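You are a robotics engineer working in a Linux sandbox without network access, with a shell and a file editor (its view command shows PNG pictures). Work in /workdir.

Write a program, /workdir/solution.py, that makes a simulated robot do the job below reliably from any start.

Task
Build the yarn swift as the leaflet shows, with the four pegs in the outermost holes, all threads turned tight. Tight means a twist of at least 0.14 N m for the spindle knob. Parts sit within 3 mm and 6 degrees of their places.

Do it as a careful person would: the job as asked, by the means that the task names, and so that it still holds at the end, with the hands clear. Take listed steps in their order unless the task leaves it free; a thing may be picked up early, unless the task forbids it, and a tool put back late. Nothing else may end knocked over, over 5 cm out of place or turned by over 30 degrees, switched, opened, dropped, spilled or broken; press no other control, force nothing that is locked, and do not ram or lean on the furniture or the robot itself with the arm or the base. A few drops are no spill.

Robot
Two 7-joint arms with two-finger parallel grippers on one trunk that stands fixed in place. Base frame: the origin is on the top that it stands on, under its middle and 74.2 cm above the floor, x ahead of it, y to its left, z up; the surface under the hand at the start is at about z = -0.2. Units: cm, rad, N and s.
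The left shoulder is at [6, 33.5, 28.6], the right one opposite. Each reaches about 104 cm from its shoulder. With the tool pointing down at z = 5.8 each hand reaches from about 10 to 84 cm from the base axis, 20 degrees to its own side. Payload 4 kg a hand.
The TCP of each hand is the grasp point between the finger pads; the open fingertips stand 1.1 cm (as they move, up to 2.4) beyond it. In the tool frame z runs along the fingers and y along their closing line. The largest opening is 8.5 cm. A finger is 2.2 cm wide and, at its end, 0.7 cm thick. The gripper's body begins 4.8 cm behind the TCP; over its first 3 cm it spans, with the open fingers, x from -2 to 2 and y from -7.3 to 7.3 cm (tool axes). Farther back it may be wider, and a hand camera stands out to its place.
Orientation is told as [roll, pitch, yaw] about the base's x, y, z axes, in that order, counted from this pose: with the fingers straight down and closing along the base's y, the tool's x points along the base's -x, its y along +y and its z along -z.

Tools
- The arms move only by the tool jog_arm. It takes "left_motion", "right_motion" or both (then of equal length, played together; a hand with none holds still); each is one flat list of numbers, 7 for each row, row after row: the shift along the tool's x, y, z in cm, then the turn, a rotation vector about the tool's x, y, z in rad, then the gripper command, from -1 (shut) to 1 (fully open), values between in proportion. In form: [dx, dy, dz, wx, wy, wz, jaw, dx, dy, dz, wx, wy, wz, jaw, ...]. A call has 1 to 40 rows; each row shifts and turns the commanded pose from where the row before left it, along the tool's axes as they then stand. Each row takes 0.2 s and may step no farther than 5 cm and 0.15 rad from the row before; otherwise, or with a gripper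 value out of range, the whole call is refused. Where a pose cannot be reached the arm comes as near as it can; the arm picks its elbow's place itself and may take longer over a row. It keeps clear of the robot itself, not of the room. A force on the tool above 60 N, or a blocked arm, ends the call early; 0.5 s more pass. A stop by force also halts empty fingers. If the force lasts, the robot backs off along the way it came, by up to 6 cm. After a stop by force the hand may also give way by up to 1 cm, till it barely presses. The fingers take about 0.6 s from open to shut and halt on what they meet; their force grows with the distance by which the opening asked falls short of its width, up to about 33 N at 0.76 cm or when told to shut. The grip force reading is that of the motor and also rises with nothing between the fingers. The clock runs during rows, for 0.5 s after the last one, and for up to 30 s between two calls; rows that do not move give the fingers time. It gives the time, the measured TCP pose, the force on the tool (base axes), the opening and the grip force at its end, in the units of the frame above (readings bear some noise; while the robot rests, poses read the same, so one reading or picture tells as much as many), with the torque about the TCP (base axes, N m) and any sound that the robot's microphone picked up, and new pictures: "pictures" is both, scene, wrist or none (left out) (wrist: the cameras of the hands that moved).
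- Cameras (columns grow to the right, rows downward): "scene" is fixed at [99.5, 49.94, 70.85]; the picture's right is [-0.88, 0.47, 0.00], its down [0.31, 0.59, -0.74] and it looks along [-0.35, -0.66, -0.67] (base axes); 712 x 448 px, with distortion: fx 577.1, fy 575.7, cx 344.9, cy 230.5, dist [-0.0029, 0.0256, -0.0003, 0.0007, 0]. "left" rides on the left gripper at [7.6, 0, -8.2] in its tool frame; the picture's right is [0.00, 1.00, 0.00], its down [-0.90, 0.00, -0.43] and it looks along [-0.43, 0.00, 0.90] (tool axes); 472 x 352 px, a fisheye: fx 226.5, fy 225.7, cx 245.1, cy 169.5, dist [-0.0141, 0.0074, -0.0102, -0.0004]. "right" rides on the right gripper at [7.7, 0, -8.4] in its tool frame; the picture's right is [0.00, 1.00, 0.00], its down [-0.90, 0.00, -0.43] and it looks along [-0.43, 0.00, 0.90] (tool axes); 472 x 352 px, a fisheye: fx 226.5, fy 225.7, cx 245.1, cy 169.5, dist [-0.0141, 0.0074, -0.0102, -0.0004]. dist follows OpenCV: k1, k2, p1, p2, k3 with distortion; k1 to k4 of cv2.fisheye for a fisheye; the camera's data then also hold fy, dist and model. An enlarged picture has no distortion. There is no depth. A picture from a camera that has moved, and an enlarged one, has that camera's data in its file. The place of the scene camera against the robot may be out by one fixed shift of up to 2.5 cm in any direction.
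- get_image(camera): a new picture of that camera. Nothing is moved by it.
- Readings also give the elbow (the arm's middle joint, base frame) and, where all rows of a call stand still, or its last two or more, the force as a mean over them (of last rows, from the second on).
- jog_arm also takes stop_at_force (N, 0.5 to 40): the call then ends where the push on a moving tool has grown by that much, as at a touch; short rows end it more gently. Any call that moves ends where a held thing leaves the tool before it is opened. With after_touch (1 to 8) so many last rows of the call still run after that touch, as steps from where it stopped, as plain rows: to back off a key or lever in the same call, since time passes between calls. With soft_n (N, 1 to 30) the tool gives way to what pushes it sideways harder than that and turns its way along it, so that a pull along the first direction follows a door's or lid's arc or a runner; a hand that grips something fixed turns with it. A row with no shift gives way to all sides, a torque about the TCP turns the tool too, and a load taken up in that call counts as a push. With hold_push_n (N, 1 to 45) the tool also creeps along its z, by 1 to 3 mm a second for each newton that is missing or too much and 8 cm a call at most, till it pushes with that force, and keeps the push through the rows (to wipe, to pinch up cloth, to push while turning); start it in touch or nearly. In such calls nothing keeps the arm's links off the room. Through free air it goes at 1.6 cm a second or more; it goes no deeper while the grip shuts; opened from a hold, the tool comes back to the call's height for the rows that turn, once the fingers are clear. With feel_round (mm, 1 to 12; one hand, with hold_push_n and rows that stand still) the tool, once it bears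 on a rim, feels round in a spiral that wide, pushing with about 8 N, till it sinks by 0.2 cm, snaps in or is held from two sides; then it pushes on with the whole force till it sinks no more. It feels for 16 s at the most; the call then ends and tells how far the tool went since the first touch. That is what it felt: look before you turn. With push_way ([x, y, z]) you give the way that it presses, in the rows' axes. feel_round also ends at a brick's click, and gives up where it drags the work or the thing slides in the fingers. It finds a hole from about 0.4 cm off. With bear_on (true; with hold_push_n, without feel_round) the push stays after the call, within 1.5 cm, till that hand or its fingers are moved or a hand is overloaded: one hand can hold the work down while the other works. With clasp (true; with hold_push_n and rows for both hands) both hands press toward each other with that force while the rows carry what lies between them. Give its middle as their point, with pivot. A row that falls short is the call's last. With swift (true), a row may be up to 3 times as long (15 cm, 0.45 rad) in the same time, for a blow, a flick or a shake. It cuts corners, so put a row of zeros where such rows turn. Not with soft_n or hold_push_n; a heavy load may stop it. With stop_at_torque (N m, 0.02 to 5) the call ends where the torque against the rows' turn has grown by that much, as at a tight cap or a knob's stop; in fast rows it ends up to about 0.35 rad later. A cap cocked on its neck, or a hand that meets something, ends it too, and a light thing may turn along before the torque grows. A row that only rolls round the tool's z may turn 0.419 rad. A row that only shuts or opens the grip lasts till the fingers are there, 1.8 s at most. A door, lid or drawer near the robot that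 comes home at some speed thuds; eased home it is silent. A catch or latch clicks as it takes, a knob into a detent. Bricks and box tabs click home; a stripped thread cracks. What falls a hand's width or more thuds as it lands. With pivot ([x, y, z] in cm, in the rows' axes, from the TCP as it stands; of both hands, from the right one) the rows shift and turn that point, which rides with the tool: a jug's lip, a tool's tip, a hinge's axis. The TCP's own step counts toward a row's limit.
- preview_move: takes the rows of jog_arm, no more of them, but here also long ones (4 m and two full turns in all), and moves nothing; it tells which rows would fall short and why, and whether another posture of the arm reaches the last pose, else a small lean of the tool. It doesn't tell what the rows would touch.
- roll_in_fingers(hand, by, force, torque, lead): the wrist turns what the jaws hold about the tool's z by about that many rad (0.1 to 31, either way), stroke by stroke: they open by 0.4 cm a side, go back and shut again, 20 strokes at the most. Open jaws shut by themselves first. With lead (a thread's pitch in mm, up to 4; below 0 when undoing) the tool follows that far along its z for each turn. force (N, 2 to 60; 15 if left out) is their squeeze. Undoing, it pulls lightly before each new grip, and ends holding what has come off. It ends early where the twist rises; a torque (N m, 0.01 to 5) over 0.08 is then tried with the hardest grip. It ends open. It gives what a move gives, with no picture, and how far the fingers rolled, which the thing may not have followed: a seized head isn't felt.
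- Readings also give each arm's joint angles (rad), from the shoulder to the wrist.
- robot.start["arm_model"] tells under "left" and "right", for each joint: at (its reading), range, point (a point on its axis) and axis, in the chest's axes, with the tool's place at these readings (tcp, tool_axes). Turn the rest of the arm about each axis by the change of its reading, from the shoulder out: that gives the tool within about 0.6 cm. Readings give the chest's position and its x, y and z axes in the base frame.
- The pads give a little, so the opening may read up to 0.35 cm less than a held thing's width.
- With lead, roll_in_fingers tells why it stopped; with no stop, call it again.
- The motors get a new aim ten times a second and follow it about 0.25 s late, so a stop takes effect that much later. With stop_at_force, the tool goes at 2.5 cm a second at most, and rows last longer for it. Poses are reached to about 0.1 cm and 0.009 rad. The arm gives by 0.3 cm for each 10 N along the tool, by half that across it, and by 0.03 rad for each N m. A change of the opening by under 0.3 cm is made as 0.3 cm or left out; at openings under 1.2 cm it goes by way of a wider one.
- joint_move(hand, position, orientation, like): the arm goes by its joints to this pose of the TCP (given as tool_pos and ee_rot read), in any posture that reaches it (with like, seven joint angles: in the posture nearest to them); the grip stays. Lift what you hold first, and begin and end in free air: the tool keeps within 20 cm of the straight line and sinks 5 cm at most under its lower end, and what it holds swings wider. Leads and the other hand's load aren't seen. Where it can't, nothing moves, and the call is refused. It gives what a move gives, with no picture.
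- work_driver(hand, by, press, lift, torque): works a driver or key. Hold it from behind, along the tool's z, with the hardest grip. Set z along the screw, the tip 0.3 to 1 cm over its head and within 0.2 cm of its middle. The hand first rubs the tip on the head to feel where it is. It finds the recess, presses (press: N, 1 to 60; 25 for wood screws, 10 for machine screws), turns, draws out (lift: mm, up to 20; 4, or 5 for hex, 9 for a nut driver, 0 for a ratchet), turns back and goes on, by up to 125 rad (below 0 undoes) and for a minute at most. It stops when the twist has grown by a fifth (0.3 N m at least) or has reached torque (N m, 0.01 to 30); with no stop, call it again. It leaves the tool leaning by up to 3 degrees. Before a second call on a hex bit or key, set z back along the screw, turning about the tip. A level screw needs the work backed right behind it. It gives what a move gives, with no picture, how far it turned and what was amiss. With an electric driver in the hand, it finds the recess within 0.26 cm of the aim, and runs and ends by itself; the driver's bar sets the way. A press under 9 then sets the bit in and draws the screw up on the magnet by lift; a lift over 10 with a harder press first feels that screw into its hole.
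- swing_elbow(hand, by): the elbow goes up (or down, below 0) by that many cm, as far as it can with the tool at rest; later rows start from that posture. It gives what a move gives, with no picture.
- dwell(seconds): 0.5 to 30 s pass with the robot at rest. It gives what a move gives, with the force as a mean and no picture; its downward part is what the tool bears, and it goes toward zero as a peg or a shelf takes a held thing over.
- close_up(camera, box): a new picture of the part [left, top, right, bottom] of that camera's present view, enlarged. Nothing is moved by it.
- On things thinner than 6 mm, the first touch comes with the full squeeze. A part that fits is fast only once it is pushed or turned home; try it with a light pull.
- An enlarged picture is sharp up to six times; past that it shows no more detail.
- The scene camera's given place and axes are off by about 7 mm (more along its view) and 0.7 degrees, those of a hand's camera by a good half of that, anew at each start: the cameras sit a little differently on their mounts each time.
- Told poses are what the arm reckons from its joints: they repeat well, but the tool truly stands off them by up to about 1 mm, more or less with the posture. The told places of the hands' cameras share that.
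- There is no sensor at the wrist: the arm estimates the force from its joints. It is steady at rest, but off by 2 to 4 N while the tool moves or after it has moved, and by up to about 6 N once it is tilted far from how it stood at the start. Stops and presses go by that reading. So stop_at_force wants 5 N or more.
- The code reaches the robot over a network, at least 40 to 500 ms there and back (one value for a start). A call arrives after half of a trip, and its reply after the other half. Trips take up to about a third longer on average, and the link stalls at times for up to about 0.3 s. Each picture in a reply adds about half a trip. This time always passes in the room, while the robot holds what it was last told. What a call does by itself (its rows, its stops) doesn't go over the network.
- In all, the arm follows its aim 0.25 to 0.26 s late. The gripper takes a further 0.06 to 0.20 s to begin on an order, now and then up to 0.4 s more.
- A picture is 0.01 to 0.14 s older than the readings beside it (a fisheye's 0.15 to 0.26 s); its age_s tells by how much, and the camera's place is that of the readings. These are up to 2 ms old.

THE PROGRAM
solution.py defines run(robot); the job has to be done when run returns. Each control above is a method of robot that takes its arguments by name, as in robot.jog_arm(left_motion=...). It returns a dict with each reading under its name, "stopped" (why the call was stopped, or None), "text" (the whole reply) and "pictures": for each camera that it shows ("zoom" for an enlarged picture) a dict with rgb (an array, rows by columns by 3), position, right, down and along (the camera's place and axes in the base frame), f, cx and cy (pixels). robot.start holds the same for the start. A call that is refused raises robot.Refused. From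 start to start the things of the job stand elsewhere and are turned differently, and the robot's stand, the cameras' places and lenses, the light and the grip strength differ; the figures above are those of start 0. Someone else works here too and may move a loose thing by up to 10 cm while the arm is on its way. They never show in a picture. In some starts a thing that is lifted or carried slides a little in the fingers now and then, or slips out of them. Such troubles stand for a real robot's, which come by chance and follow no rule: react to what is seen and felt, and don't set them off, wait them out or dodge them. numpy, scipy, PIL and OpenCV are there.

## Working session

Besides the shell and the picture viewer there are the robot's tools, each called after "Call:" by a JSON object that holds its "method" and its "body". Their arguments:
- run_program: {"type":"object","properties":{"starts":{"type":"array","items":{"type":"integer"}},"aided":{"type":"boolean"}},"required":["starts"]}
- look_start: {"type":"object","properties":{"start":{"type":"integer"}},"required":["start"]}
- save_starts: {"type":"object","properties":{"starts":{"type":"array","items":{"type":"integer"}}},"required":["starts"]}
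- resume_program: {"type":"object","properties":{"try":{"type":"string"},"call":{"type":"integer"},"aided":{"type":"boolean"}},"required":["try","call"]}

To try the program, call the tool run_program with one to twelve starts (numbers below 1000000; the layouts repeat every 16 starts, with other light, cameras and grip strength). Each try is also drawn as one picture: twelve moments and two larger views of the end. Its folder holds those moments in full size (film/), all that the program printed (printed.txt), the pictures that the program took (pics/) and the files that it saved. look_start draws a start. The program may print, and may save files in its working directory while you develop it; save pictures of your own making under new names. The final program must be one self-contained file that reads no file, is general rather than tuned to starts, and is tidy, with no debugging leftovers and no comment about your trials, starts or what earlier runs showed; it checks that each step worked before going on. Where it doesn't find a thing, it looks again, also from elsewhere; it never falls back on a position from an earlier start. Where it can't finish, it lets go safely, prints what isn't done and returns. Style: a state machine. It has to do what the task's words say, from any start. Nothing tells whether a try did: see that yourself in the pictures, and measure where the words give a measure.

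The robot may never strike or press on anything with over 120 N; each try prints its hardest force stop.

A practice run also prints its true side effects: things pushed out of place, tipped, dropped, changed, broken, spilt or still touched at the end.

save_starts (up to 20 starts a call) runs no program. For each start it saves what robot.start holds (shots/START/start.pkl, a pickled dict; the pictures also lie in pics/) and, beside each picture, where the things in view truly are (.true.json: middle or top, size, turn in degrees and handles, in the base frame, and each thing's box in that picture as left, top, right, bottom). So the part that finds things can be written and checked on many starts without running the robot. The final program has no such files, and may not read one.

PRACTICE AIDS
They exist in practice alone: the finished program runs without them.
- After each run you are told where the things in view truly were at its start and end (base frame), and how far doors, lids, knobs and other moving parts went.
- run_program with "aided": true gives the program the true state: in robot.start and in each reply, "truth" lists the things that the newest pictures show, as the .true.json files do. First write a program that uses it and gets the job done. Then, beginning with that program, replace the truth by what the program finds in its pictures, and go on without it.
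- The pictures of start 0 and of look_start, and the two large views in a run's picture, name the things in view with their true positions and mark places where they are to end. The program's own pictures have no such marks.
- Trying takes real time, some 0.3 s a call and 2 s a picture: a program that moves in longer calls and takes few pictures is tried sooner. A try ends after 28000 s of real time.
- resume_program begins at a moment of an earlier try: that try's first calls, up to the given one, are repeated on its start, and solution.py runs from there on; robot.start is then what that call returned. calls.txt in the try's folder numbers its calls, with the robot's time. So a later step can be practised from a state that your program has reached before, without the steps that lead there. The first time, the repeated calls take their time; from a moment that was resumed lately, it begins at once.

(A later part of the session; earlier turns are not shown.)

```bash
cd /workdir && cmp solution.py bak/solution_061.py && echo same && cat src/h_job.py
```

```text
same
# ---------------------------------------------------------------- the job

MOST_TRIES = 14
SNUG, TIGHT = 0.12, 0.22
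WRIST_RANGE = 2.3
ASKEW = 0.09


def way_out(tool):
    """The most upward direction in which the fingers can leave a part."""
    return unit(Z - tool[2, 1] * tool[:3, 1])


class Job:
    """The state machine. Each state does one step, checks it and returns the next state.

    `name` is the part in work and `goal` the pose that it is to end in. `drift` is the motion
    from there to where the hand's camera sees that pose. `stance` is how the base stood at first.
    """

    def __init__(self, robot):
        self.robot, self.crew, self.tries = robot, Crew(robot), Counter()
        self.name, self.views, self.put_off = "board", [], set()
        self.bench = self.plan = self.goal = self.drift = self.stance = None

    def run(self):
        state = self.survey
        while state and self.tries[self.name] < MOST_TRIES:
            try:
                self.robot.tag = f"{state.__name__} {self.name}"; note("==", len(self.robot.log), self.robot.tag); _S[len(self.robot.log)] = self.robot.tag, snapshot(self)  # dev
                state = state()
            except (Setback, self.robot.Refused) as trouble:
                print(f"{self.name}: {trouble}")
                note("SETBACK", trouble)  # dev
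                self.tries[self.name] += 1
                state = self.recover
        if state:
            self.give_up()

    # ---- states

    def survey(self):
        self.views = self.crew.survey()
        self.bench = self.crew.bench
        for peg, place in zip(PEGS, self.bench.rack_places()):
            self.bench.parts[peg] = Body(self.bench.kit["peg"], place)
        return self.take_stock

    def take_stock(self):
        self.views += [self.crew.overlook(point) for point in self.crew.lookouts()[:3]]
        for self.name in ("pale arm", "dark arm", "base", "cross foot", "collar", "bush", "knob"):
            if self.name not in self.bench.parts and not self.crew.locate(self.name, self.views):
                raise Setback("it is nowhere in sight")
        self.views, self.stance = [], self.bench.parts["base"].pose
        return self.choose

    def choose(self):
        """Find the next part of the leaflet, or one that lies in its way."""
        self.crew.locate_swift()
        if not self.left_to_do():
            return self.review
        if self.bench.fitted[-1] == "knob" and abs(self.turn_back()) > ASKEW and self.tries["base"] < 3:
            return self.square_up
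        due = min(self.due(), key=lambda name: (name in self.put_off, self.tries[name] // 6))
        self.name = next((name for name in self.bench.in_the_way(due) if self.tries[name] < MOST_TRIES / 3), due)
        found = self.crew.locate(self.name, thorough=self.tries[self.name] % 5 == 4)
        return self.devise if found else self.uncover

    def square_up(self):
        """Where the swift has turned along with the tight knob, turn it back by a foot that the cross leaves free."""
        arms, bench, self.name = self.crew.arms, self.bench, "base"
        self.plan = (plan_turn(arms, bench, bench.fitted, self.turn_back())
                     or plan_turn(arms, bench, bench.cross, bench.turn_home()))
        if not self.plan:
            raise Setback("it can't be turned back")
        return self.turn

    def uncover(self):
        """A part that can't be seen may lie under the cross."""
        self.tries[self.name] += 1
        self.plan = cheapest(plan_turn(self.crew.arms, self.bench, self.bench.cross, angle) for angle in (0.5, -0.5))
        if not self.plan:
            raise Setback("it is nowhere in sight")
        return self.turn

    def devise(self):
        """Plan the part's move. A peg that can't be gripped waits until the others have cleared the rack."""
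        arms, name, due = self.crew.arms, self.name, self.due()
        state = self.arrange(self.reach, lambda bench: plan_for(arms, bench, name, name in due), self.bench.turn_home())
        if not state and name in PEGS and set(due) - self.put_off - {name}:
            self.put_off.add(name)
            return self.choose
        state = state or self.arrange(self.drag, lambda bench: plan_drag(arms, bench, name))
        if not state:
            raise Setback("it can't be gripped where it is")
        return state

    def turn(self):
        plan, axis = self.plan, self.bench.axis
        arm, turn = plan.arm, rotvec(plan.put @ inverse(plan.pick))
        self.hover()
        self.descend()
        arm.move(opening=0)
        arm.go(*[turn_about(axis, share * turn) @ plan.pick for share in np.linspace(0, 1, 20)], stop_at_force=10)
        arm.move(opening=plan.opening)
        self.bench.displace(plan.turning, turn_about(axis, turn))
        self.tries[self.name] += 1
        return self.choose

    def drag(self):
        arm, way = self.plan.arm, (self.plan.put - self.plan.pick)[:3, 3]
        self.hover()
        self.descend()
        if arm.move(shifted(arm.aim, -1.2 * Z), step=0.1, stop_at_force=5):
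            note("drag", (arm.tool - self.plan.pick)[:3, 3], arm.force, way)  # dev
            arm.move(shifted(arm.aim, way), step=0.2, rest=1, hold_push_n=6)
        note("dragged", (arm.tool - self.plan.pick)[:3, 3], arm.force)  # dev
        arm.go(shifted(arm.aim, 2 * Z), step=0.4)
        self.tries[self.name] += 1
        return self.choose

    def reach(self):
        """Bring the open hand over the part, and see that it still lies there."""
        plan, body = self.plan, self.bench.parts[self.name]
        self.hover()
        turn = 0.3 / body.shape.half.max() * (isinstance(body.shape, Bar) or tilt(body.pose) > 0.2)
        seen = fit(body, [self.arm.look()], (0.4, 0.4, 0), turn * Z, self.bench.without(self.name), pose(body.middle))
        note("reach", seen.middle - body.middle, round(seen.support, 2))  # dev
        if seen.support < 0.8 * SURE or norm(seen.middle - body.middle) > 0.5:
            raise Setback("it is no longer where it was")
        plan.pick = seen.pose @ inverse(body.pose) @ plan.pick
        self.bench.parts[self.name] = seen
        return self.grip

    def grip(self):
        arm, plan, body = self.arm, self.plan, self.bench.parts[self.name]
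        self.descend()
        arm.move(opening=0)
        arm.load = self.bench.parts.pop(self.name).at(inverse(plan.pick) @ body.pose)
        self.goal, self.drift = plan.put @ arm.load.pose, pose()
        self.feel_load()
        off_goal = at_height((body.pose - self.goal)[:3, 3], 0)
        if self.name == "knob" and plan.final and norm(off_goal) < 0.5:
            self.drift = pose(off_goal)
            return self.screw_on
        arm.go(shifted(arm.aim, (0.6 - body.shape.bottom) * way_out(plan.pick)), step=0.5)
        self.feel_load()
        return self.align if plan.final else self.hand_over if overturned(body) else self.lay_down

    def hand_over(self):
        """Pass an overturned bar to the other hand, which then has it the right way up."""
        giver, taker = sorted(self.crew.arms, key=lambda arm: arm is not self.arm)
        self.crew.travel(giver, self.plan.put)
        self.feel_load()
        giver.load = self.load_in([giver.close_up(apply(giver.tool, 5 * X), 8.0)])
        shape, back = giver.load.shape, pose(-8 * Z)
        held = max((self.held.pose @ turn for turn in symmetries(self.name, shape)), key=lambda frame: frame[0, 0])
        grip = held @ second_grip(shape)
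        if not (taker.move(grip @ back, rest=1) or taker.move(grip, step=0.5, rest=2, stop_at_force=10)):
            taker.move(opening=0)
        note("taken", taker.gap, (taker.tool - grip)[:3, 3], giver.joints, taker.joints, giver.force, taker.force)  # dev
        taken = abs(taker.gap - grip_width(shape)) < 0.45
        if taken:
            giver.load, taker.load, self.crew.active = None, Body(shape, inverse(second_grip(shape))), taker
        free = giver if taken else taker
        free.move(opening=WIDE_OPEN)
        free.go(free.aim @ back, free.rest_pose())
        self.tries[self.name] += 1
        if taken:
            self.plan.final = self.name in self.due()
            return self.replan
        self.goal = self.plan.pick @ giver.load.pose
        return self.lay_down

    def lay_down(self):
        arm = self.arm
        self.crew.travel(arm, self.over(2.0))
        arm.load = self.load_in([arm.close_up(self.held.middle, 8.0)])
        arm.go(self.over(2.0))
        arm.move(self.over(0.0), step=0.25, stop_at_force=6)
        self.let_go()
        self.tries[self.name] += 1
        return self.choose

    def align(self):
        """Measure the held part and its seat in the same pictures, taken from either side."""
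        arm, views, since_slide = self.arm, [], 0
        near_side = np.copysign(SIDESTEP, (inverse(self.over(0.0)) @ arm.aim)[1, 3])
        for side in (near_side, -near_side):
            self.crew.travel(arm, self.over(self.clearance() + 1.1) @ pose(side * Y))
            self.feel_load()
            # A peg's head is so near the camera that framing it with a margin would undo the enlargement.
            waist = apply(self.held.pose, 0.55 * arm.load.shape.top * Z)
            views.append(arm.close_up([self.mouth(), self.held.place, waist], 3.0))
            seen = self.load_in(views[-1:])
            if norm(seen.place - arm.load.place) > 0.5:
                arm.load, since_slide = seen, len(views) - 1
        arm.load, self.drift = self.load_in(views[since_slide:]), self.drift_in(views)
        if arm.strain(self.over(self.clearance())) == np.inf:
            raise Setback("it has slid too far in the fingers")
        return self.enter

    def enter(self):
        """Start the part on the spindle or in its hole, and see that nothing was pushed aside by that."""
        arm, before = self.arm, self.arm.load
        touch = self.clearance() - before.shape.half[2] * (isinstance(before.shape, Bar) and before.shape.notch < 0)
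        arm.go(self.over(self.clearance() + 1.0), step=2.0)
        arm.go(self.over(touch + 0.5), step=1.0)
        arm.move(self.over(touch - 0.9), step=0.15, stop_at_force=6)
        self.feel_load()
        depth = touch - self.height()
        note("enter depth", round(depth, 2), (arm.tool - self.over(0))[:2, 3], arm.force)  # dev
        if self.name == "knob":
            return self.screw_on if depth > 0.2 else self.lift_off
        views = [arm.close_up([self.mouth(), self.held.middle], 4.0)]
        seen = self.load_in(views)
        depth -= norm(seen.place - before.place)
        if self.name in PEGS:
            host = self.bench.host(self.name, self.goal).at(self.drift)
            depth += (fit(host, views, (0.1, 0.1, 0.6), 0, self.bench.without(*ARMS)).place - host.place)[2]
        note("net depth", round(depth, 2))  # dev
        if depth > 0.45:
            return self.lower
        arm.load = seen
        return self.lift_off

    def lower(self):
        for _ in range(2):
            self.arm.move(self.over(0.0 if self.name in PEGS else -0.15), step=0.25, stop_at_force=7)
            self.feel_load()
            note("lower", (self.arm.tool - self.over(0))[:3, 3], self.arm.force)  # dev
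            if self.height() < 0.6:
                self.let_go()
                return self.check
        return self.lift_off

    def lift_off(self):
        """The part didn't go on: take it off for another try."""
        self.arm.go(shifted(self.arm.aim, (self.clearance() + 1.2 - self.height()) * Z), step=0.8)
        if self.tries[self.name] % 3 == 2:
            raise Setback("it doesn't go on in this grip")
        self.tries[self.name] += 1
        return self.align

    def screw_on(self):
        """Turn the knob down stroke by stroke, until it has twice stood up to a twist."""
        arm, axis, torque = self.arm, self.mouth(), 0.0
        place, wound_up = at_height(axis, self.over(0.0)[2, 3]), bearing(axis - arm.shoulder) + WRIST_RANGE
        self.bench.parts["knob"], arm.load = arm.load.at(self.goal), None
        for _ in range(40):
            snug = torque > SNUG
            if not snug:
                arm.screw(axis, arm.twist(arm.aim) + WRIST_RANGE, 0.135, stop_at_torque=0.19)
            arm.screw(axis, 0.13, 0.04)
            # The torque reading has an offset, which shows once the fingers are open.
            torque = arm.steady_torque()
            note("stroke", round(arm.twist(arm.aim), 2), round(arm.roll, 2), arm.tool[:3, 3] - place, arm.gap)  # dev
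            arm.move(opening=self.plan.opening)
            torque -= arm.steady_torque()
            note("torque", round(torque, 2))  # dev
            if snug and torque > TIGHT:
                self.crew.locate_swift()
                self.goal = self.bench.parts["knob"].pose = self.bench.seats("knob")[0]
                return self.check
            # While the wrist has room the pads go back into the same flutes, else it winds back.
            room = arm.twist(arm.aim) + WRIST_RANGE + 0.7 * (torque > SNUG)
            grip = tool_pose(place, split(arm.aim)[0] if room > 0.3 else wound_up)
            # Bearing down has left the commanded pose too low, so that is set right at a height.
            arm.move(shifted(arm.aim, 1.2 * Z), shifted(grip, 1.2 * Z), rest=1)
            arm.aim = arm.tool
            arm.go(grip)
            arm.move(opening=0)
            if arm.gap < grip_width(self.bench.kit["knob"]) - 0.6:
                raise Setback("it is no longer on the spindle")
        raise Setback("it doesn't get tight")

    def check(self):
        """See that the part sits in its place."""
        bench, name, body = self.bench, self.name, self.bench.parts[self.name]
        views = self.crew.close_ups(body)
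        seen = seat = body.at(self.host_in(views).pose @ self.goal)
        for doubt in (0.7, 0.15):
            seen = fit(seen, views, (0.05, 0.05, doubt), 0.03 * doubt * Z, bench.without(name))
        note("check", seen.middle - seat.middle, round(colour_match(kind_of(name), seen, views), 2), round(seen.support, 2))  # dev
        if seen.support * colour_match(kind_of(name), seen, views) < 0.7 * SURE:
            raise Setback("it isn't in its place")
        if not seat.place[2] - 0.5 < seen.place[2] < max(seat.place[2], body.place[2]) + 0.3:
            bench.parts[name] = seen
            raise Setback("it doesn't sit right")
        bench.fitted.append(name)
        return self.choose

    def recover(self):
        """Take stock of the hand after a setback."""
        arm = self.arm
        if arm.load and self.holding():
            return self.replan
        if arm.load:
            over_seat = self.plan.final and norm((self.held.pose - self.goal)[:2, 3]) < 0.6
            if not over_seat:
                self.goal = shifted(self.held.pose, (self.bench.board.place[2] - self.held.skin[:, 2].min()) * Z)
            self.let_go()
            return self.check if over_seat and self.name != "knob" else self.choose
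        if arm.opening == 0:
            arm.move(opening=self.plan.opening)
        arm.untangle()
        return self.survey if not self.bench else self.take_stock if self.views else self.choose

    def replan(self):
        """Find a new way for a part that is still held: to its place or, for a new grip, aside."""
        arm, bench, name = self.arm, self.bench, self.name
        self.crew.locate_swift()
        persist = self.plan.final and self.tries[name] % 3 > 0
        for final in (True,) * persist + (False,) + (True,) * self.plan.final:
            for goal in bench.seats(name) if final else bench.lay_bys(name):
                ends = [goal @ turn for turn in symmetries(name, arm.load.shape)]
                _, best, opening = best_stance(arm, [shifted(end, 0.25 * Z) for end in ends], inverse(arm.load.pose),
                                               bench.relief(), self.width, leeway(final))
                if best is not None:
                    self.goal, self.drift, self.plan.final, self.plan.opening = ends[best], pose(), final, opening
                    return self.align if final else self.lay_down
        return self.set_down

    def set_down(self):
        """Put the part on whatever is under it."""
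        self.arm.move(shifted(self.arm.aim, -20 * Z), step=0.5, stop_at_force=6)
        self.goal = self.held.pose
        self.let_go()
        return self.choose

    def review(self):
        """See that the cross stands as in the leaflet, and that all pegs are still in it."""
        bench = self.bench
        self.name, self.plan = "cross", plan_turn(self.crew.arms, bench, bench.cross, bench.turn_home())
        if self.plan and self.tries[self.name] < 2:
            return self.turn
        for name in PEGS:
            seat = bench.parts[name]
            seen = measure("peg", seat, self.crew.close_ups(seat), bench.around(name), (0.5, 0.15))
            if seen.support < 0.7 * SURE or norm(seen.middle - seat.middle) > 1.5:
                bench.fitted.remove(name)
                raise Setback(f"{name} has come out")
        return self.finish

    def finish(self):
        self.crew.travel(self.arm, self.arm.rest_pose())
        print("The swift is built.")
        return None

    def give_up(self):
        """Say what is left, put down what is held and take the hand away."""
        arm, troubles = self.arm, suppress(Setback, self.robot.Refused)
        print("Not done: " + ", ".join(self.left_to_do() or ["the last check"]))
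        with troubles:
            if arm.load and self.holding():
                self.plan.final = False
                self.replan()()
        with troubles:
            if arm.load and self.holding():
                self.set_down()
            arm.move(opening=max(arm.opening, arm.gap + 1.5))
            arm.move(shifted(arm.aim, max(0, 26 - arm.aim[2, 3]) * Z))

    # ---- what the states share

    @property
    def arm(self):
        return self.crew.active

    @property
    def held(self):
        """The held part in the base frame."""
        return self.arm.load.at(self.arm.tool @ self.arm.load.pose)

    @property
    def width(self):
        """The held part's width between the pads."""
        return grip_width(self.arm.load.shape, self.arm.load.pose[1, :3])

    def left_to_do(self):
        return [name for name in (*STACK, *PEGS) if not self.bench or name not in self.bench.fitted]

    def due(self):
        """The parts that may be fitted next: the pegs go in any order."""
        names = self.left_to_do()
        return names if names[0] in PEGS else names[:1]

    def turn_back(self):
        """The angle by which the swift has to turn to stand as at first."""
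        return wrap(rotvec(self.stance @ inverse(self.bench.parts["base"].pose))[2], np.pi)

    def arrange(self, state, planner, *best_turn):
        """Plan for a state. Returns it, or the turning of the cross if that has to come first, or None."""
        for angle in (*best_turn, 0, 0.4, -0.4, 0.8, -0.8, 0.6, -0.6, 1.0, -1.0):
            turn = plan_turn(self.crew.arms, self.bench, self.bench.cross, angle)
            move = (turn or angle == 0) and planner(self.bench.with_turned(self.bench.cross, angle))
            if move:
                self.plan = turn or move
                note("plan", self.name, round(angle, 2), self.plan.arm.side, self.plan.final, round(self.plan.cost, 1), self.plan.pick[:3, 3], self.plan.put[:3, 3])  # dev
                return self.turn if turn else state
        return None

    def hover(self):
        """Bring the open hand over the plan's first pose."""
        plan = self.plan
        hand = np.vstack([*hand_skin(WIDE_OPEN), *hand_skin(plan.opening)])
        rise = self.bench.relief().lift(apply(plan.pick, hand), 2.0, 1.6)
        self.crew.travel(plan.arm, shifted(plan.pick, rise * way_out(plan.pick)))

    def descend(self):
        arm, pick, up = self.arm, self.plan.pick, way_out(self.plan.pick)
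        arm.go(shifted(pick, (arm.aim - pick)[:3, 3] @ up * up), opening=self.plan.opening)
        arm.move(pick, step=0.5, rest=3, stop_at_force=10)
        if norm((arm.tool - pick)[:3, 3]) > 0.4:
            raise Setback("the fingers didn't get down to it")

    def over(self, height):
        """The tool's pose with the held part that high over its goal."""
        return shifted(self.drift @ self.goal @ inverse(self.arm.load.pose), height * Z)

    def height(self):
        return (self.arm.tool - self.over(0.0))[2, 3]

    def mouth(self):
        """Where the part has to go on or in: the spindle's tip, or the top of a peg's hole."""
        tip = apply(self.bench.parts["base"].pose, self.bench.kit["spindle"].top * Z)
        return apply(self.drift, self.goal[:3, 3] if self.name in PEGS else tip)

    def clearance(self):
        """How high over its goal the held part is clear of that."""
        return self.mouth()[2] - self.arm.load.at(self.drift @ self.goal).skin[:, 2].min()

    def holding(self):
        return -0.45 < self.arm.gap - self.width < 0.9

    def feel_load(self):
        if not self.holding():
            raise Setback("it isn't in the fingers")

    def let_go(self):
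        self.arm.move(opening=max(self.plan.opening, self.arm.gap + 0.7, 2 * self.arm.load.shape.half[1] + 0.5))
        self.bench.parts[self.name], self.arm.load = self.arm.load.at(self.goal), None

    def load_in(self, views):
        """The held part as the views show it. It can slide along the pads and turn between them."""
        before, views = self.arm.load, [view.in_hand() for view in views]
        down = unit(0.05 * Z - self.arm.tool[2, :3] * (1, 0, 1))
        fingers, pinch = finger_bodies(self.width + 0.06), pose(1.5 * Z, swing(Z, down))

        def settle(start, sideways, downward):
            load = fit(start, views, (sideways, 0.1, downward), (0.01, downward / 4, 0.01), fingers, pinch)
            return fit(load, views, (0.15, 0.1, 0.15), (0.01, 0.04, 0.01), fingers, pinch)

        def credit(load):
            change = norm(load.middle - before.middle) + 2 * norm(rotvec(load.pose @ inverse(before.pose)))
            return load.support / (1 + 0.3 * min(change, 1))

        found = [settle(before, *doubts) for doubts in ((0.15, 0.15), (0.02, 0.6), (0.6, 0.6))]
        if likeliest(found).support < SURE:
            found += [settle(before.at(pinch @ pose((x, 0, z), turn * Y) @ inverse(pinch) @ before.pose), 0.4, 0.4)
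                      for x, z, turn in product((-1, 0, 1), (0, 1), (-0.4, -0.2, 0, 0.2, 0.4))]
        load = max(found, key=credit)
        note("load", load.place - before.place, rotvec(load.pose @ inverse(before.pose)), round(load.support, 2))  # dev
        return load if load.support > 0.7 * SURE else before

    def host_in(self, views):
        """What the part goes onto, as one body whose pose is how the views show it to have moved."""
        host, about = self.bench.host(self.name, self.goal), pose(self.mouth())
        others = [body for body in self.bench.without() if body not in host.shape.bodies]
        for doubt in (0.5, 0.15):
            host = fit(host, views, (doubt, doubt, 0.2), doubt / 15 * Z, others, host.pose @ about)
        note("host", apply(host.pose, about[:3, 3]) - about[:3, 3], rotvec(host.pose), round(host.support, 2))  # dev
        if host.support < 0.7 * SURE:
            raise Setback("its seat isn't where it was")
        return host

    def drift_in(self, views):
        """How far the views show the goal to be from where it was thought to be."""
        bench, host = self.bench, self.host_in(views)
        if self.name in PEGS:
            return host.pose
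        spindle = Body(bench.kit["spindle"], host.pose @ bench.parts["base"].pose)
        axis = fit(spindle, views, 0.06, 0, [host]).place
        note("tip", axis - spindle.place)  # dev
        drift = shifted(host.pose, axis - spindle.place)
        if self.name != "pale arm":
            return drift
        dark = fit(bench.joined(["dark arm"]).at(drift), views, 0.15, 0.03 * Z, about=pose(axis))
        note("dark", rotvec(dark.pose @ inverse(drift)), round(dark.support, 2))  # dev
        if dark.support < 0.8 * SURE:
            raise Setback("the dark arm has turned")
        return turn_about(axis, rotvec(dark.pose @ inverse(drift))) @ drift


def run(robot):
    Job(robot).run()
```

```bash
cd /workdir && ls runs/062_start535 && cat runs/062_start535/printed.txt | tail -30 && sed -n 360,430p runs/062_start535/calls.txt | cut -c1-220
```

```text
calls.txt
film
film.png
pics
printed.txt
solution.py
The swift is built.
360 816.1 s jog_arm
361 817.8 s dwell
362 819.3 s jog_arm
363 821.0 s dwell
364 828.9 s jog_arm
365 830.0 s jog_arm
366 832.1 s jog_arm
367 834.0 s jog_arm
368 836.1 s jog_arm
369 837.8 s dwell
370 839.3 s jog_arm
371 841.0 s dwell
372 842.3 s jog_arm
373 843.4 s jog_arm
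374 845.3 s jog_arm
375 855.4 s jog_arm
376 857.5 s jog_arm
377 859.2 s dwell
378 860.7 s jog_arm
379 862.4 s dwell
380 870.4 s jog_arm
381 871.5 s jog_arm
382 872.8 s jog_arm
383 882.3 s jog_arm
384 884.4 s jog_arm
385 886.1 s dwell
386 887.8 s jog_arm
387 889.5 s dwell
388 897.5 s jog_arm
389 898.6 s jog_arm
390 900.2 s jog_arm
391 906.1 s jog_arm
392 908.2 s jog_arm
393 909.9 s dwell
394 911.6 s jog_arm
395 913.3 s dwell
396 914.6 s jog_arm
397 915.7 s jog_arm
398 917.1 s jog_arm
399 919.2 s jog_arm
400 920.9 s dwell
401 922.4 s jog_arm
402 924.1 s dwell
403 925.2 s jog_arm
404 927.2 s jog_arm
405 927.4 s close_up
406 929.6 s jog_arm
407 929.8 s close_up
408 936.9 s jog_arm
409 937.1 s close_up
410 939.3 s jog_arm
411 939.5 s close_up
412 942.1 s jog_arm
413 942.3 s close_up
414 944.6 s jog_arm
415 944.8 s close_up
416 952.2 s jog_arm
417 954.3 s jog_arm
418 955.4 s jog_arm
419 959.1 s jog_arm
420 960.4 s jog_arm
421 966.1 s jog_arm
422 967.9 s jog_arm
423 969.3 s jog_arm
424 973.0 s jog_arm
425 973.2 s close_up
426 975.4 s jog_arm
427 975.6 s close_up
428 983.8 s jog_arm
429 984.0 s close_up
430 986.3 s jog_arm
```

```bash
cd /workdir && cat src/g_crew.py && cat src/e_arm.py
```

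```text
# ---------------------------------------------------------------- moving and looking about

SURE = 0.3
CALIBRATION_VIEWS = ((-1.9, 0.4, 28, 12), (-1.0, -0.15, 23, 18), (0.0, 0.35, 23, 18),
                     (1.0, -0.15, 23, 18), (1.9, 0.4, 28, 26))


class Crew:
    """Both arms at the bench. One works while the other waits aside."""

    def __init__(self, robot):
        self.arms = Arm(robot, "left"), Arm(robot, "right")
        self.active, self.bench = self.arms[1], None

    def survey(self):
        """Find the board and calibrate the cameras on it. Returns the views taken."""
        views = [arm.first_view for arm in self.arms]
        for arm in self.arms:
            arm.untangle()
            arm.go(shifted(arm.aim, max(0, 28 - arm.aim[2, 3]) * Z), tool_pose((50, 26 * arm.sign, 33), 0, 0.15))
            views.append(arm.look())
        board, _ = find_board(views, 0.5, 0.4)
        heights = []
        for number, arm in enumerate(self.arms):
            other = self.arms[1 - number]
            other.go(shifted(other.aim, max(0, 28 - other.aim[2, 3]) * Z), other.rest_pose())
            taken, along = [], X * np.sign(board.pose[1, 0]) * arm.sign
            for twist, lean, distance, offset in CALIBRATION_VIEWS:
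                tool = arm.viewpoint(apply(board.pose, offset * along), distance, twist * arm.sign, lean)
                arm.go(shifted(tool, max(0, 16 - tool[2, 3]) * Z))
                taken.append(arm.look())
            arm.fix, height = calibrate(taken, board)
            for view in views[number:4:2]:
                view.pose = view.told @ arm.fix
            views += taken
            heights.append(height)
        self.bench = Bench(*find_board(views, np.mean(heights), 0.0))
        return views

    def travel(self, arm, goal):
        """Take a hand and its load to a pose, over whatever is in the way."""
        if arm is not self.active:
            self.travel(self.active, self.active.rest_pose())
            self.active = arm
        if arm.wrist_flipped():
            arm.untangle()
        relief, hull = self.bench.relief(), arm.hull()
        step, margin = (2.0, 1.2) if arm.load else (3.0, 2.0)
        path = [arm.aim] + arm.route(arm.aim, [goal], step)
        straight = np.array([tool[2, 3] for tool in path])
        needed = straight + [relief.lift(apply(tool, hull), margin, 0.8 * margin) for tool in path]
        needed = np.maximum(needed, straight.min() if arm.load else straight)
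        needed[[0, -1]] = np.maximum(needed, straight)[[0, -1]]
        apart = np.abs(np.subtract.outer(*[np.arange(len(path))] * 2))
        rises = np.max(needed - step * np.maximum(apart - 1, 0), axis=1) - straight
        path = [shifted(tool, rise * Z) for tool, rise in zip(path, rises)]
        if not arm.load and arm.opening < WIDE_OPEN:
            arm.go(path.pop(0))
            arm.opening = WIDE_OPEN
        arm.cruise([*path, goal])

    def vantage(self, point, distance):
        """The arm and pose that suit a look at a point from above. A hand with a load does its own looking."""
        relief, options = self.bench.relief(), []
        hulls = {arm: arm.hull() for arm in ([self.active] if self.active.load else self.arms)}
        for arm, twist, lean in product(hulls, np.linspace(-2, 2, 9), (0.1, 0.35, 0.6)):
            tool = arm.viewpoint(point, distance, twist, lean)
            ends = [tool @ pose(side * Y) for side in (-5, 5)]
            rise = max(0, *[relief.lift(apply(end, hulls[arm]), 2.0, 1.6) for end in ends])
            tool = shifted(tool, rise * Z)
            slant = norm(unit((tool @ arm.mount)[:3, 3] - point)[:2])
            effort = 0.15 * abs(twist - arm.roll) + 0.6 * (arm is not self.active)
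            strain = max(arm.strain(shifted(end, rise * Z)) for end in ends)
            options.append((min(strain, 99) + 5 * slant ** 2 + rise / 5 + effort, arm, tool))
        return min(options, key=lambda option: option[0])[1:]

    def overlook(self, point):
        arm, tool = self.vantage(point, 27)
        self.travel(arm, tool)
        return arm.look()

    def close_ups(self, body):
        """Two enlarged pictures of a body from above."""
        arm, tool = self.vantage(body.middle, 17 + 0.45 * body.shape.half.max())
        views = []
        for side in (-5, 5):
            self.travel(arm, tool @ pose(side * Y))
            views.append(arm.close_up(body.skin, 2.0))
        return views

    def lookouts(self):
        board = self.bench.board
        return [apply(board.pose, board.shape.half * (x, y * np.sign(board.pose[0, 1]), 0))
                for y in (0.6, -0.4) for x in (-0.7, -0.25, 0.2, 0.65)]

    def candidates(self, name, views):
        """Where the views seem to show a part, anywhere on or near the board."""
        bench, kind = self.bench, kind_of(name)
        found = sightings(kind, bench.kit[kind], views, bench.ground(name, bench.board.place, 52, 28), bench.around(name))
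        return [guess for guess in found if guess.support > 0.75 * SURE and not bench.is_rack(name, guess)][:3]

    def inspect(self, name, guess):
        """A part as measured in close-ups of where it is thought to be."""
        kind, reach, others = kind_of(name), guess.shape.half.max() + 5, self.bench.around(name)
        for _ in range(2):
            views = self.close_ups(guess)
            found = [measure(kind, guess, views, others, (0.5,))]
            if name in PEGS and found[0].support < SURE:
                found = [likeliest(measure(kind, body, views, others, (0.5,)) for body in leanings(guess))]
            found += sightings(kind, guess.shape, views, self.bench.ground(name, guess.middle, reach, reach), others, 2)[:2]
            if name == "knob":
                found = [right_way_round(body, views, guess) for body in found]
            if isinstance(guess.shape, Bar):
                found = [right_side_up(body, views, others) for body in found]
            found = [measure(kind, body, views, others, (0.3, 0.15)) for body in found]
            body = likeliest(cross_checked(body, views, others) for body in found)
            note("inspect", name, guess.middle, round(guess.support, 2), "->", body.middle, round(tilt(body.pose), 2), round(body.support, 2))  # dev
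            in_full_view, guess = norm((body.middle - guess.middle)[:2]) < 1.8, body
            if in_full_view or body.support < 0.6 * SURE:
                break
        return body

    def guesses(self, name, views):
        """Where a part may be: where it was last or the views show it, then wherever new looks show it."""
        lookouts, tried = self.lookouts(), []
        for guess in self.candidates(name, views)[:1] if views else [self.bench.parts[name]]:
            yield guess
            lookouts = [guess.middle] + sorted(lookouts, key=lambda point: norm(point - guess.middle))
        views = []
        for lookout in lookouts:
            views.append(self.overlook(lookout))
            for guess in self.candidates(name, views):
                if all(norm(guess.middle - place) > 2 for place in tried):
                    tried.append(guess.middle)
                    yield guess

    def locate(self, name, views=(), thorough=False):
        """Find a part. Unless one find leaves no doubt, the best of all counts. Returns whether there was any."""
        found = []
        for guess in self.guesses(name, views):
            body = self.inspect(name, guess)
            if self.bench.is_rack(name, body):
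                continue
            as_expected = norm(body.middle - guess.middle) < 0.3
            if body.support > (0.8 if as_expected else 1.3) * SURE and not thorough:
                found = [body]
                break
            if body.support > SURE:
                found.append(body)
        if found:
            self.bench.parts[name] = self.bench.settled(likeliest(found))
        return bool(found)

    def motion(self, names, views):
        """These parts of the swift as one body, whose pose is how the views show it to have moved."""
        bench = self.bench
        body, others, axis = bench.joined(names), bench.without(*names), pose(bench.axis)
        yaws = np.linspace(-0.72, 0.72, 17) if len(names) > 1 else np.linspace(-1.53, 1.53, 35)
        best = likeliest(fit(body.at(turn_about(axis[:3, 3], yaw * Z)), views, (0.6, 0.6, 0.2), 0.05 * Z, others, axis)
                         for yaw in yaws)
        best = fit(best, views, 0.2, 0.02 * Z, others, best.pose @ axis)
        note("swift", names[0], apply(best.pose, axis[:3, 3]), round(np.degrees(rotvec(best.pose)[2]), 1), round(best.support, 2))  # dev
        return best

    def locate_swift(self):
        """Measure where the swift stands, and how its feet and its arms are turned."""
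        bench = self.bench
        stand = [name for name in bench.fitted if name not in bench.cross]
        for _ in range(3):
            views, seen = self.close_ups(bench.joined(stand + bench.cross[:2])), False
            for names in filter(None, (bench.cross, stand)):
                found = self.motion([name for name in names if name not in PEGS], views)
                if found.support > (0.55 if seen else 0.85) * SURE:
                    bench.displace(names, turn_about(bench.axis, rotvec(found.pose)))
                if found.support > 0.85 * SURE:
                    bench.displace(bench.fitted, pose(at_height(apply(found.pose, bench.axis) - bench.axis, 0)))
                    seen = True
            if seen:
                return
            topmost = (["base"] + bench.cross[:2])[-1]
            before = bench.parts[topmost]
            if not self.locate(topmost):
                break
            shift, bench.parts[topmost] = bench.parts[topmost].place - before.place, before
            bench.displace(bench.fitted, pose(at_height(shift, 0)))
        raise Setback("the swift can't be made out")


# ---------------------------------------------------------------- arms

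WIDE_OPEN = 8.5
UPPER_ARM, FOREARM, WRIST = 42.1, 31.45, 31.0
REACH = UPPER_ARM + FOREARM - 1.2
LOWEST_ELBOW = 36.5
FINGER_TINT = (0.06, 0.1)


def split(tool):
    """A tool's attitude as the heading of its camera side and a swing from straight down."""
    lean = swing(-Z, tool[:3, 2])
    return bearing(pose(turn=-lean)[:3, :3] @ tool[:3, 0]), lean


def blend(a, b, share):
    step = inverse(a) @ b
    return a @ pose(share * step[:3, 3], share * rotvec(step))


class Arm:
    """One arm with its gripper and camera.

    `aim` is the commanded pose, `tool` the read one, `load` the held part in the tool's frame.
    """

    def __init__(self, robot, side):
        self.robot, self.side = robot, side
        self.sign = 1 if side == "left" else -1
        start = robot.start
        first_joint, second_joint = start["arm_model"][side]["point"][:2]
        self.shoulder = at_height(first_joint, second_joint[2]) + start["chest position"]
        self.opening, self.fix, self.load, self.cast = WIDE_OPEN, np.eye(4), None, np.zeros(3)
        self.read(start)
        self.aim = self.tool
        self.first_view = self.view_of(start["pictures"][side])
        self.mount = inverse(self.tool) @ self.first_view.told
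        fingers = np.vstack([body.core for body in finger_bodies(self.gap)[2:]])
        self.cast[1:] = self.first_view.colour_at(apply(self.tool, fingers))[1:] - FINGER_TINT

    def read(self, reply):
        reading = lambda name: np.array(reply[f"{self.side}_{name}"])
        turn = Rotation.from_euler("xyz", reading("ee_rot")).as_matrix() @ np.diag([-1, 1, -1])
        self.tool = pose(reading("tool_pos"), turn)
        self.gap, self.moment = float(reading("finger_gap")), reading("moment")
        self.force = reading("force")  # dev
        self.joints, self.elbow = reading("joint angles"), reading("elbow")
        self.roll = -self.sign * self.joints[6]
        return reply

    def twist(self, tool):
        """About the last joint's angle; it is zero with the camera away from the shoulder."""
        wrist = apply(tool, -WRIST * Z) - self.shoulder
        return wrap(split(tool)[0] - bearing(wrist))

    def strain(self, tool, leeway=0.0):
        """How awkward a pose is, with leeway to either side and above; infinite where it is out of reach."""
        wrist = apply(tool, -WRIST * Z) - self.shoulder
        stretch = norm(wrist + np.copysign(leeway, wrist @ tool[:3, 1]) * tool[:3, 1] + 2 * leeway * Z)
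        twist, across = abs(self.twist(tool)), -self.sign * tool[1, 3]
        if norm(wrist) < 28 + leeway / 2 or stretch > REACH or twist > 2.4 or across > 32:
            return np.inf
        elbow = self.highest_elbow(tool)
        bend = norm(swing(self.shoulder + wrist - elbow, tool[:3, 2]))
        if bend > 1.95 or elbow[2] < LOWEST_ELBOW:
            return np.inf
        excess = np.maximum([stretch - 66, 0.4 - bend, across - 15, LOWEST_ELBOW + 8 - elbow[2]], 0)
        return 0.1 * twist ** 2 + excess @ (excess[0] / 30, 3, 0.05, excess[3] / 6)

    def highest_elbow(self, tool):
        wrist = apply(tool, -WRIST * Z) - self.shoulder
        cosine = (UPPER_ARM ** 2 + wrist @ wrist - FOREARM ** 2) / (2 * UPPER_ARM * norm(wrist))
        slope = np.arcsin(unit(wrist)[2]) + np.arccos(min(cosine, 1))
        return self.shoulder + UPPER_ARM * (np.cos(slope) * compass(bearing(wrist)) + np.sin(slope) * Z)

    def route(self, start, goals, step=4.5):
        """Poses a row apart that lead through the goals, without winding the wrist over its stop."""
        poses, twist = [start], self.twist(start)
        if start is self.aim:
            twist = self.roll + wrap(twist - self.roll)
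        for goal in goals:
            origin = poses[-1]
            (heading, lean), (last_heading, last_lean) = split(origin), split(goal)
            turn = self.twist(goal) - twist
            twist += turn
            turn += wrap(last_heading - heading - turn)
            shift = goal[:3, 3] - origin[:3, 3]
            rows = int(max(norm(shift) / step, np.hypot(turn, norm(last_lean - lean)) / 0.14)) + 1
            while True:
                leg = [pose(origin[:3, 3] + k * shift, lean + k * (last_lean - lean))
                       @ tool_pose((0, 0, 0), heading + k * turn) for k in np.linspace(0, 1, rows + 1)]
                if max(norm(rotvec(inverse(a) @ b)) for a, b in zip(leg, leg[1:])) < 0.149:
                    break
                rows += 1
            poses += leg[1:]
        return poses[1:]

    def move(self, *goals, step=4.5, opening=None, rest=0, **options):
        """Go through the goals. Returns why the robot stopped early, or None."""
        poses = self.route(self.aim, goals, step)
        poses += [poses[-1] if poses else self.aim] * rest
        return self.follow(poses or [self.aim], opening, **options)

    def go(self, *goals, **options):
        """A move that has to arrive."""
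        stopped = self.move(*goals, rest=1, **options)
        if stopped:
            raise Setback(stopped)

    def follow(self, poses, opening=None, **options):
        if opening is not None:
            self.opening = np.clip(opening, 0, WIDE_OPEN)
        for first in range(0, len(poses), 40):
            path = [self.aim] + poses[first:first + 40]
            steps = [inverse(a) @ b for a, b in zip(path, path[1:])]
            rows = [[*s[:3, 3], *rotvec(s), 2 * self.opening / WIDE_OPEN - 1] for s in steps]
            motion = {f"{self.side}_motion": np.round(rows, 6).ravel().tolist()}
            stopped = self.read(self.robot.jog_arm(**motion, **options))["stopped"]
            if stopped:
                self.aim = self.tool
                return stopped
            short = norm((path[-1] - self.tool)[:3, 3])
            self.aim = blend(path[-1], self.tool, 0.3 if short < 0.5 else 1.0)
            if short > 1.5:
                return "the arm fell short"
        return None

    def screw(self, axis, by, pace, **options):
        """Turn clockwise about an upright axis by `pace` a row. Bearing down keeps the work from turning along."""
        angles = np.r_[0, 0, np.arange(0, by, pace)]
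        self.move(*[turn_about(axis, -angle * Z) @ self.aim for angle in angles], rest=1, hold_push_n=13, **options)

    def steady_torque(self):
        self.read(self.robot.dwell(seconds=1.0))
        self.aim = self.tool
        return self.moment[2]

    def cruise(self, poses):
        """A long move in free air. A low elbow is raised on the way, to keep it off the leaflet."""
        legs = 1 if self.highest_elbow(poses[-1])[2] > LOWEST_ELBOW + 18 else len(poses) // 9 + 1
        for leg in np.array_split(poses, legs):
            self.go(*leg)
            room = self.highest_elbow(self.tool)[2] - self.elbow[2]
            if self.elbow[2] - room < LOWEST_ELBOW + 10 and room > 1.2:
                self.read(self.robot.swing_elbow(hand=self.side, by=float(room)))
                note("elbow", self.side, round(room, 1), self.elbow, self.highest_elbow(self.tool), (self.tool - self.aim)[:3, 3])  # dev

    def wrist_flipped(self):
        """Whether the wrist has turned over, as it can when it passes close to straight, or is at its stop."""
        return self.joints[5] < min(0, abs(self.joints[4]) - 2.2) or abs(self.roll) > 3

    def untangle(self):
        """Bring a shoulder or wrist that has turned over back to its usual posture, high in free air."""
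        if self.joints[1] > 0.05 and abs(self.joints[2]) < 1.3 and not self.wrist_flipped():
            return
        unwound = turn_about(self.aim[:3, 3], (np.clip(self.roll, -2.5, 2.5) - self.roll) * Z) @ self.aim
        self.go(unwound, shifted(unwound, max(0, 33 - unwound[2, 3]) * Z))
        self.read(self.robot.joint_move(hand=self.side, position=[50, 30 * self.sign, 33], orientation=[0, 0, np.pi],
                                        like=[0, 0.4, 0, 1.4, 0, 1.3, 0]))
        self.aim = self.tool

    def hull(self):
        """Points all over the hand, opened wide if it is empty, and all over its load as it may sag."""
        points = list(hand_skin(round(self.gap)))
        if not self.load:
            return np.vstack([*points, *hand_skin(WIDE_OPEN)])
        skin, up = self.load.skin, self.tool[2, :3]
        return np.vstack([*points, skin, skin - np.outer(0.5 + 0.2 * norm(np.cross(skin, up)), up)])

    def view_of(self, picture):
        return View(picture, self.fix, self.tool, self.gap, self.load, self.cast)

    def look(self):
        return self.view_of(self.robot.get_image(camera=self.side)["pictures"][self.side])

    def close_up(self, points, margin):
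        """An enlarged picture that takes in the points and a margin (cm) round them."""
        eye = self.tool @ self.mount @ self.fix
        points = np.reshape(points, (-1, 3))
        pixels, _ = self.first_view.project(apply(self.first_view.pose @ inverse(eye), points))
        size = np.array(self.first_view.rgb.shape[1::-1])
        rim = margin * self.first_view.focal[0] / norm(points - eye[:3, 3]).min()
        half = np.clip(np.ptp(pixels, axis=0).max() / 2 + rim, 40, 140)
        middle = np.clip((pixels.min(0) + pixels.max(0)) / 2, half, size - half)
        box = np.r_[middle - half, middle + half].astype(int).tolist()
        return self.view_of(self.robot.close_up(camera=self.side, box=box)["pictures"]["zoom"])

    def viewpoint(self, point, distance, twist, lean):
        """A tool pose from which the camera looks at the point, drawn in until it is in reach."""
        tool = tool_pose(point, bearing(point - self.shoulder) + twist, lean)
        tool = shifted(tool, point - apply(tool @ self.mount, distance * Z))
        for _ in range(40):
            wrist = apply(tool, -WRIST * Z) - self.shoulder
            if norm(wrist) < REACH - 3:
                break
            tool = shifted(tool, -compass(bearing(wrist)))
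        return tool

    def rest_pose(self):
        return tool_pose(self.shoulder + (40, 17 * self.sign, 7), -0.6 * self.sign)
```

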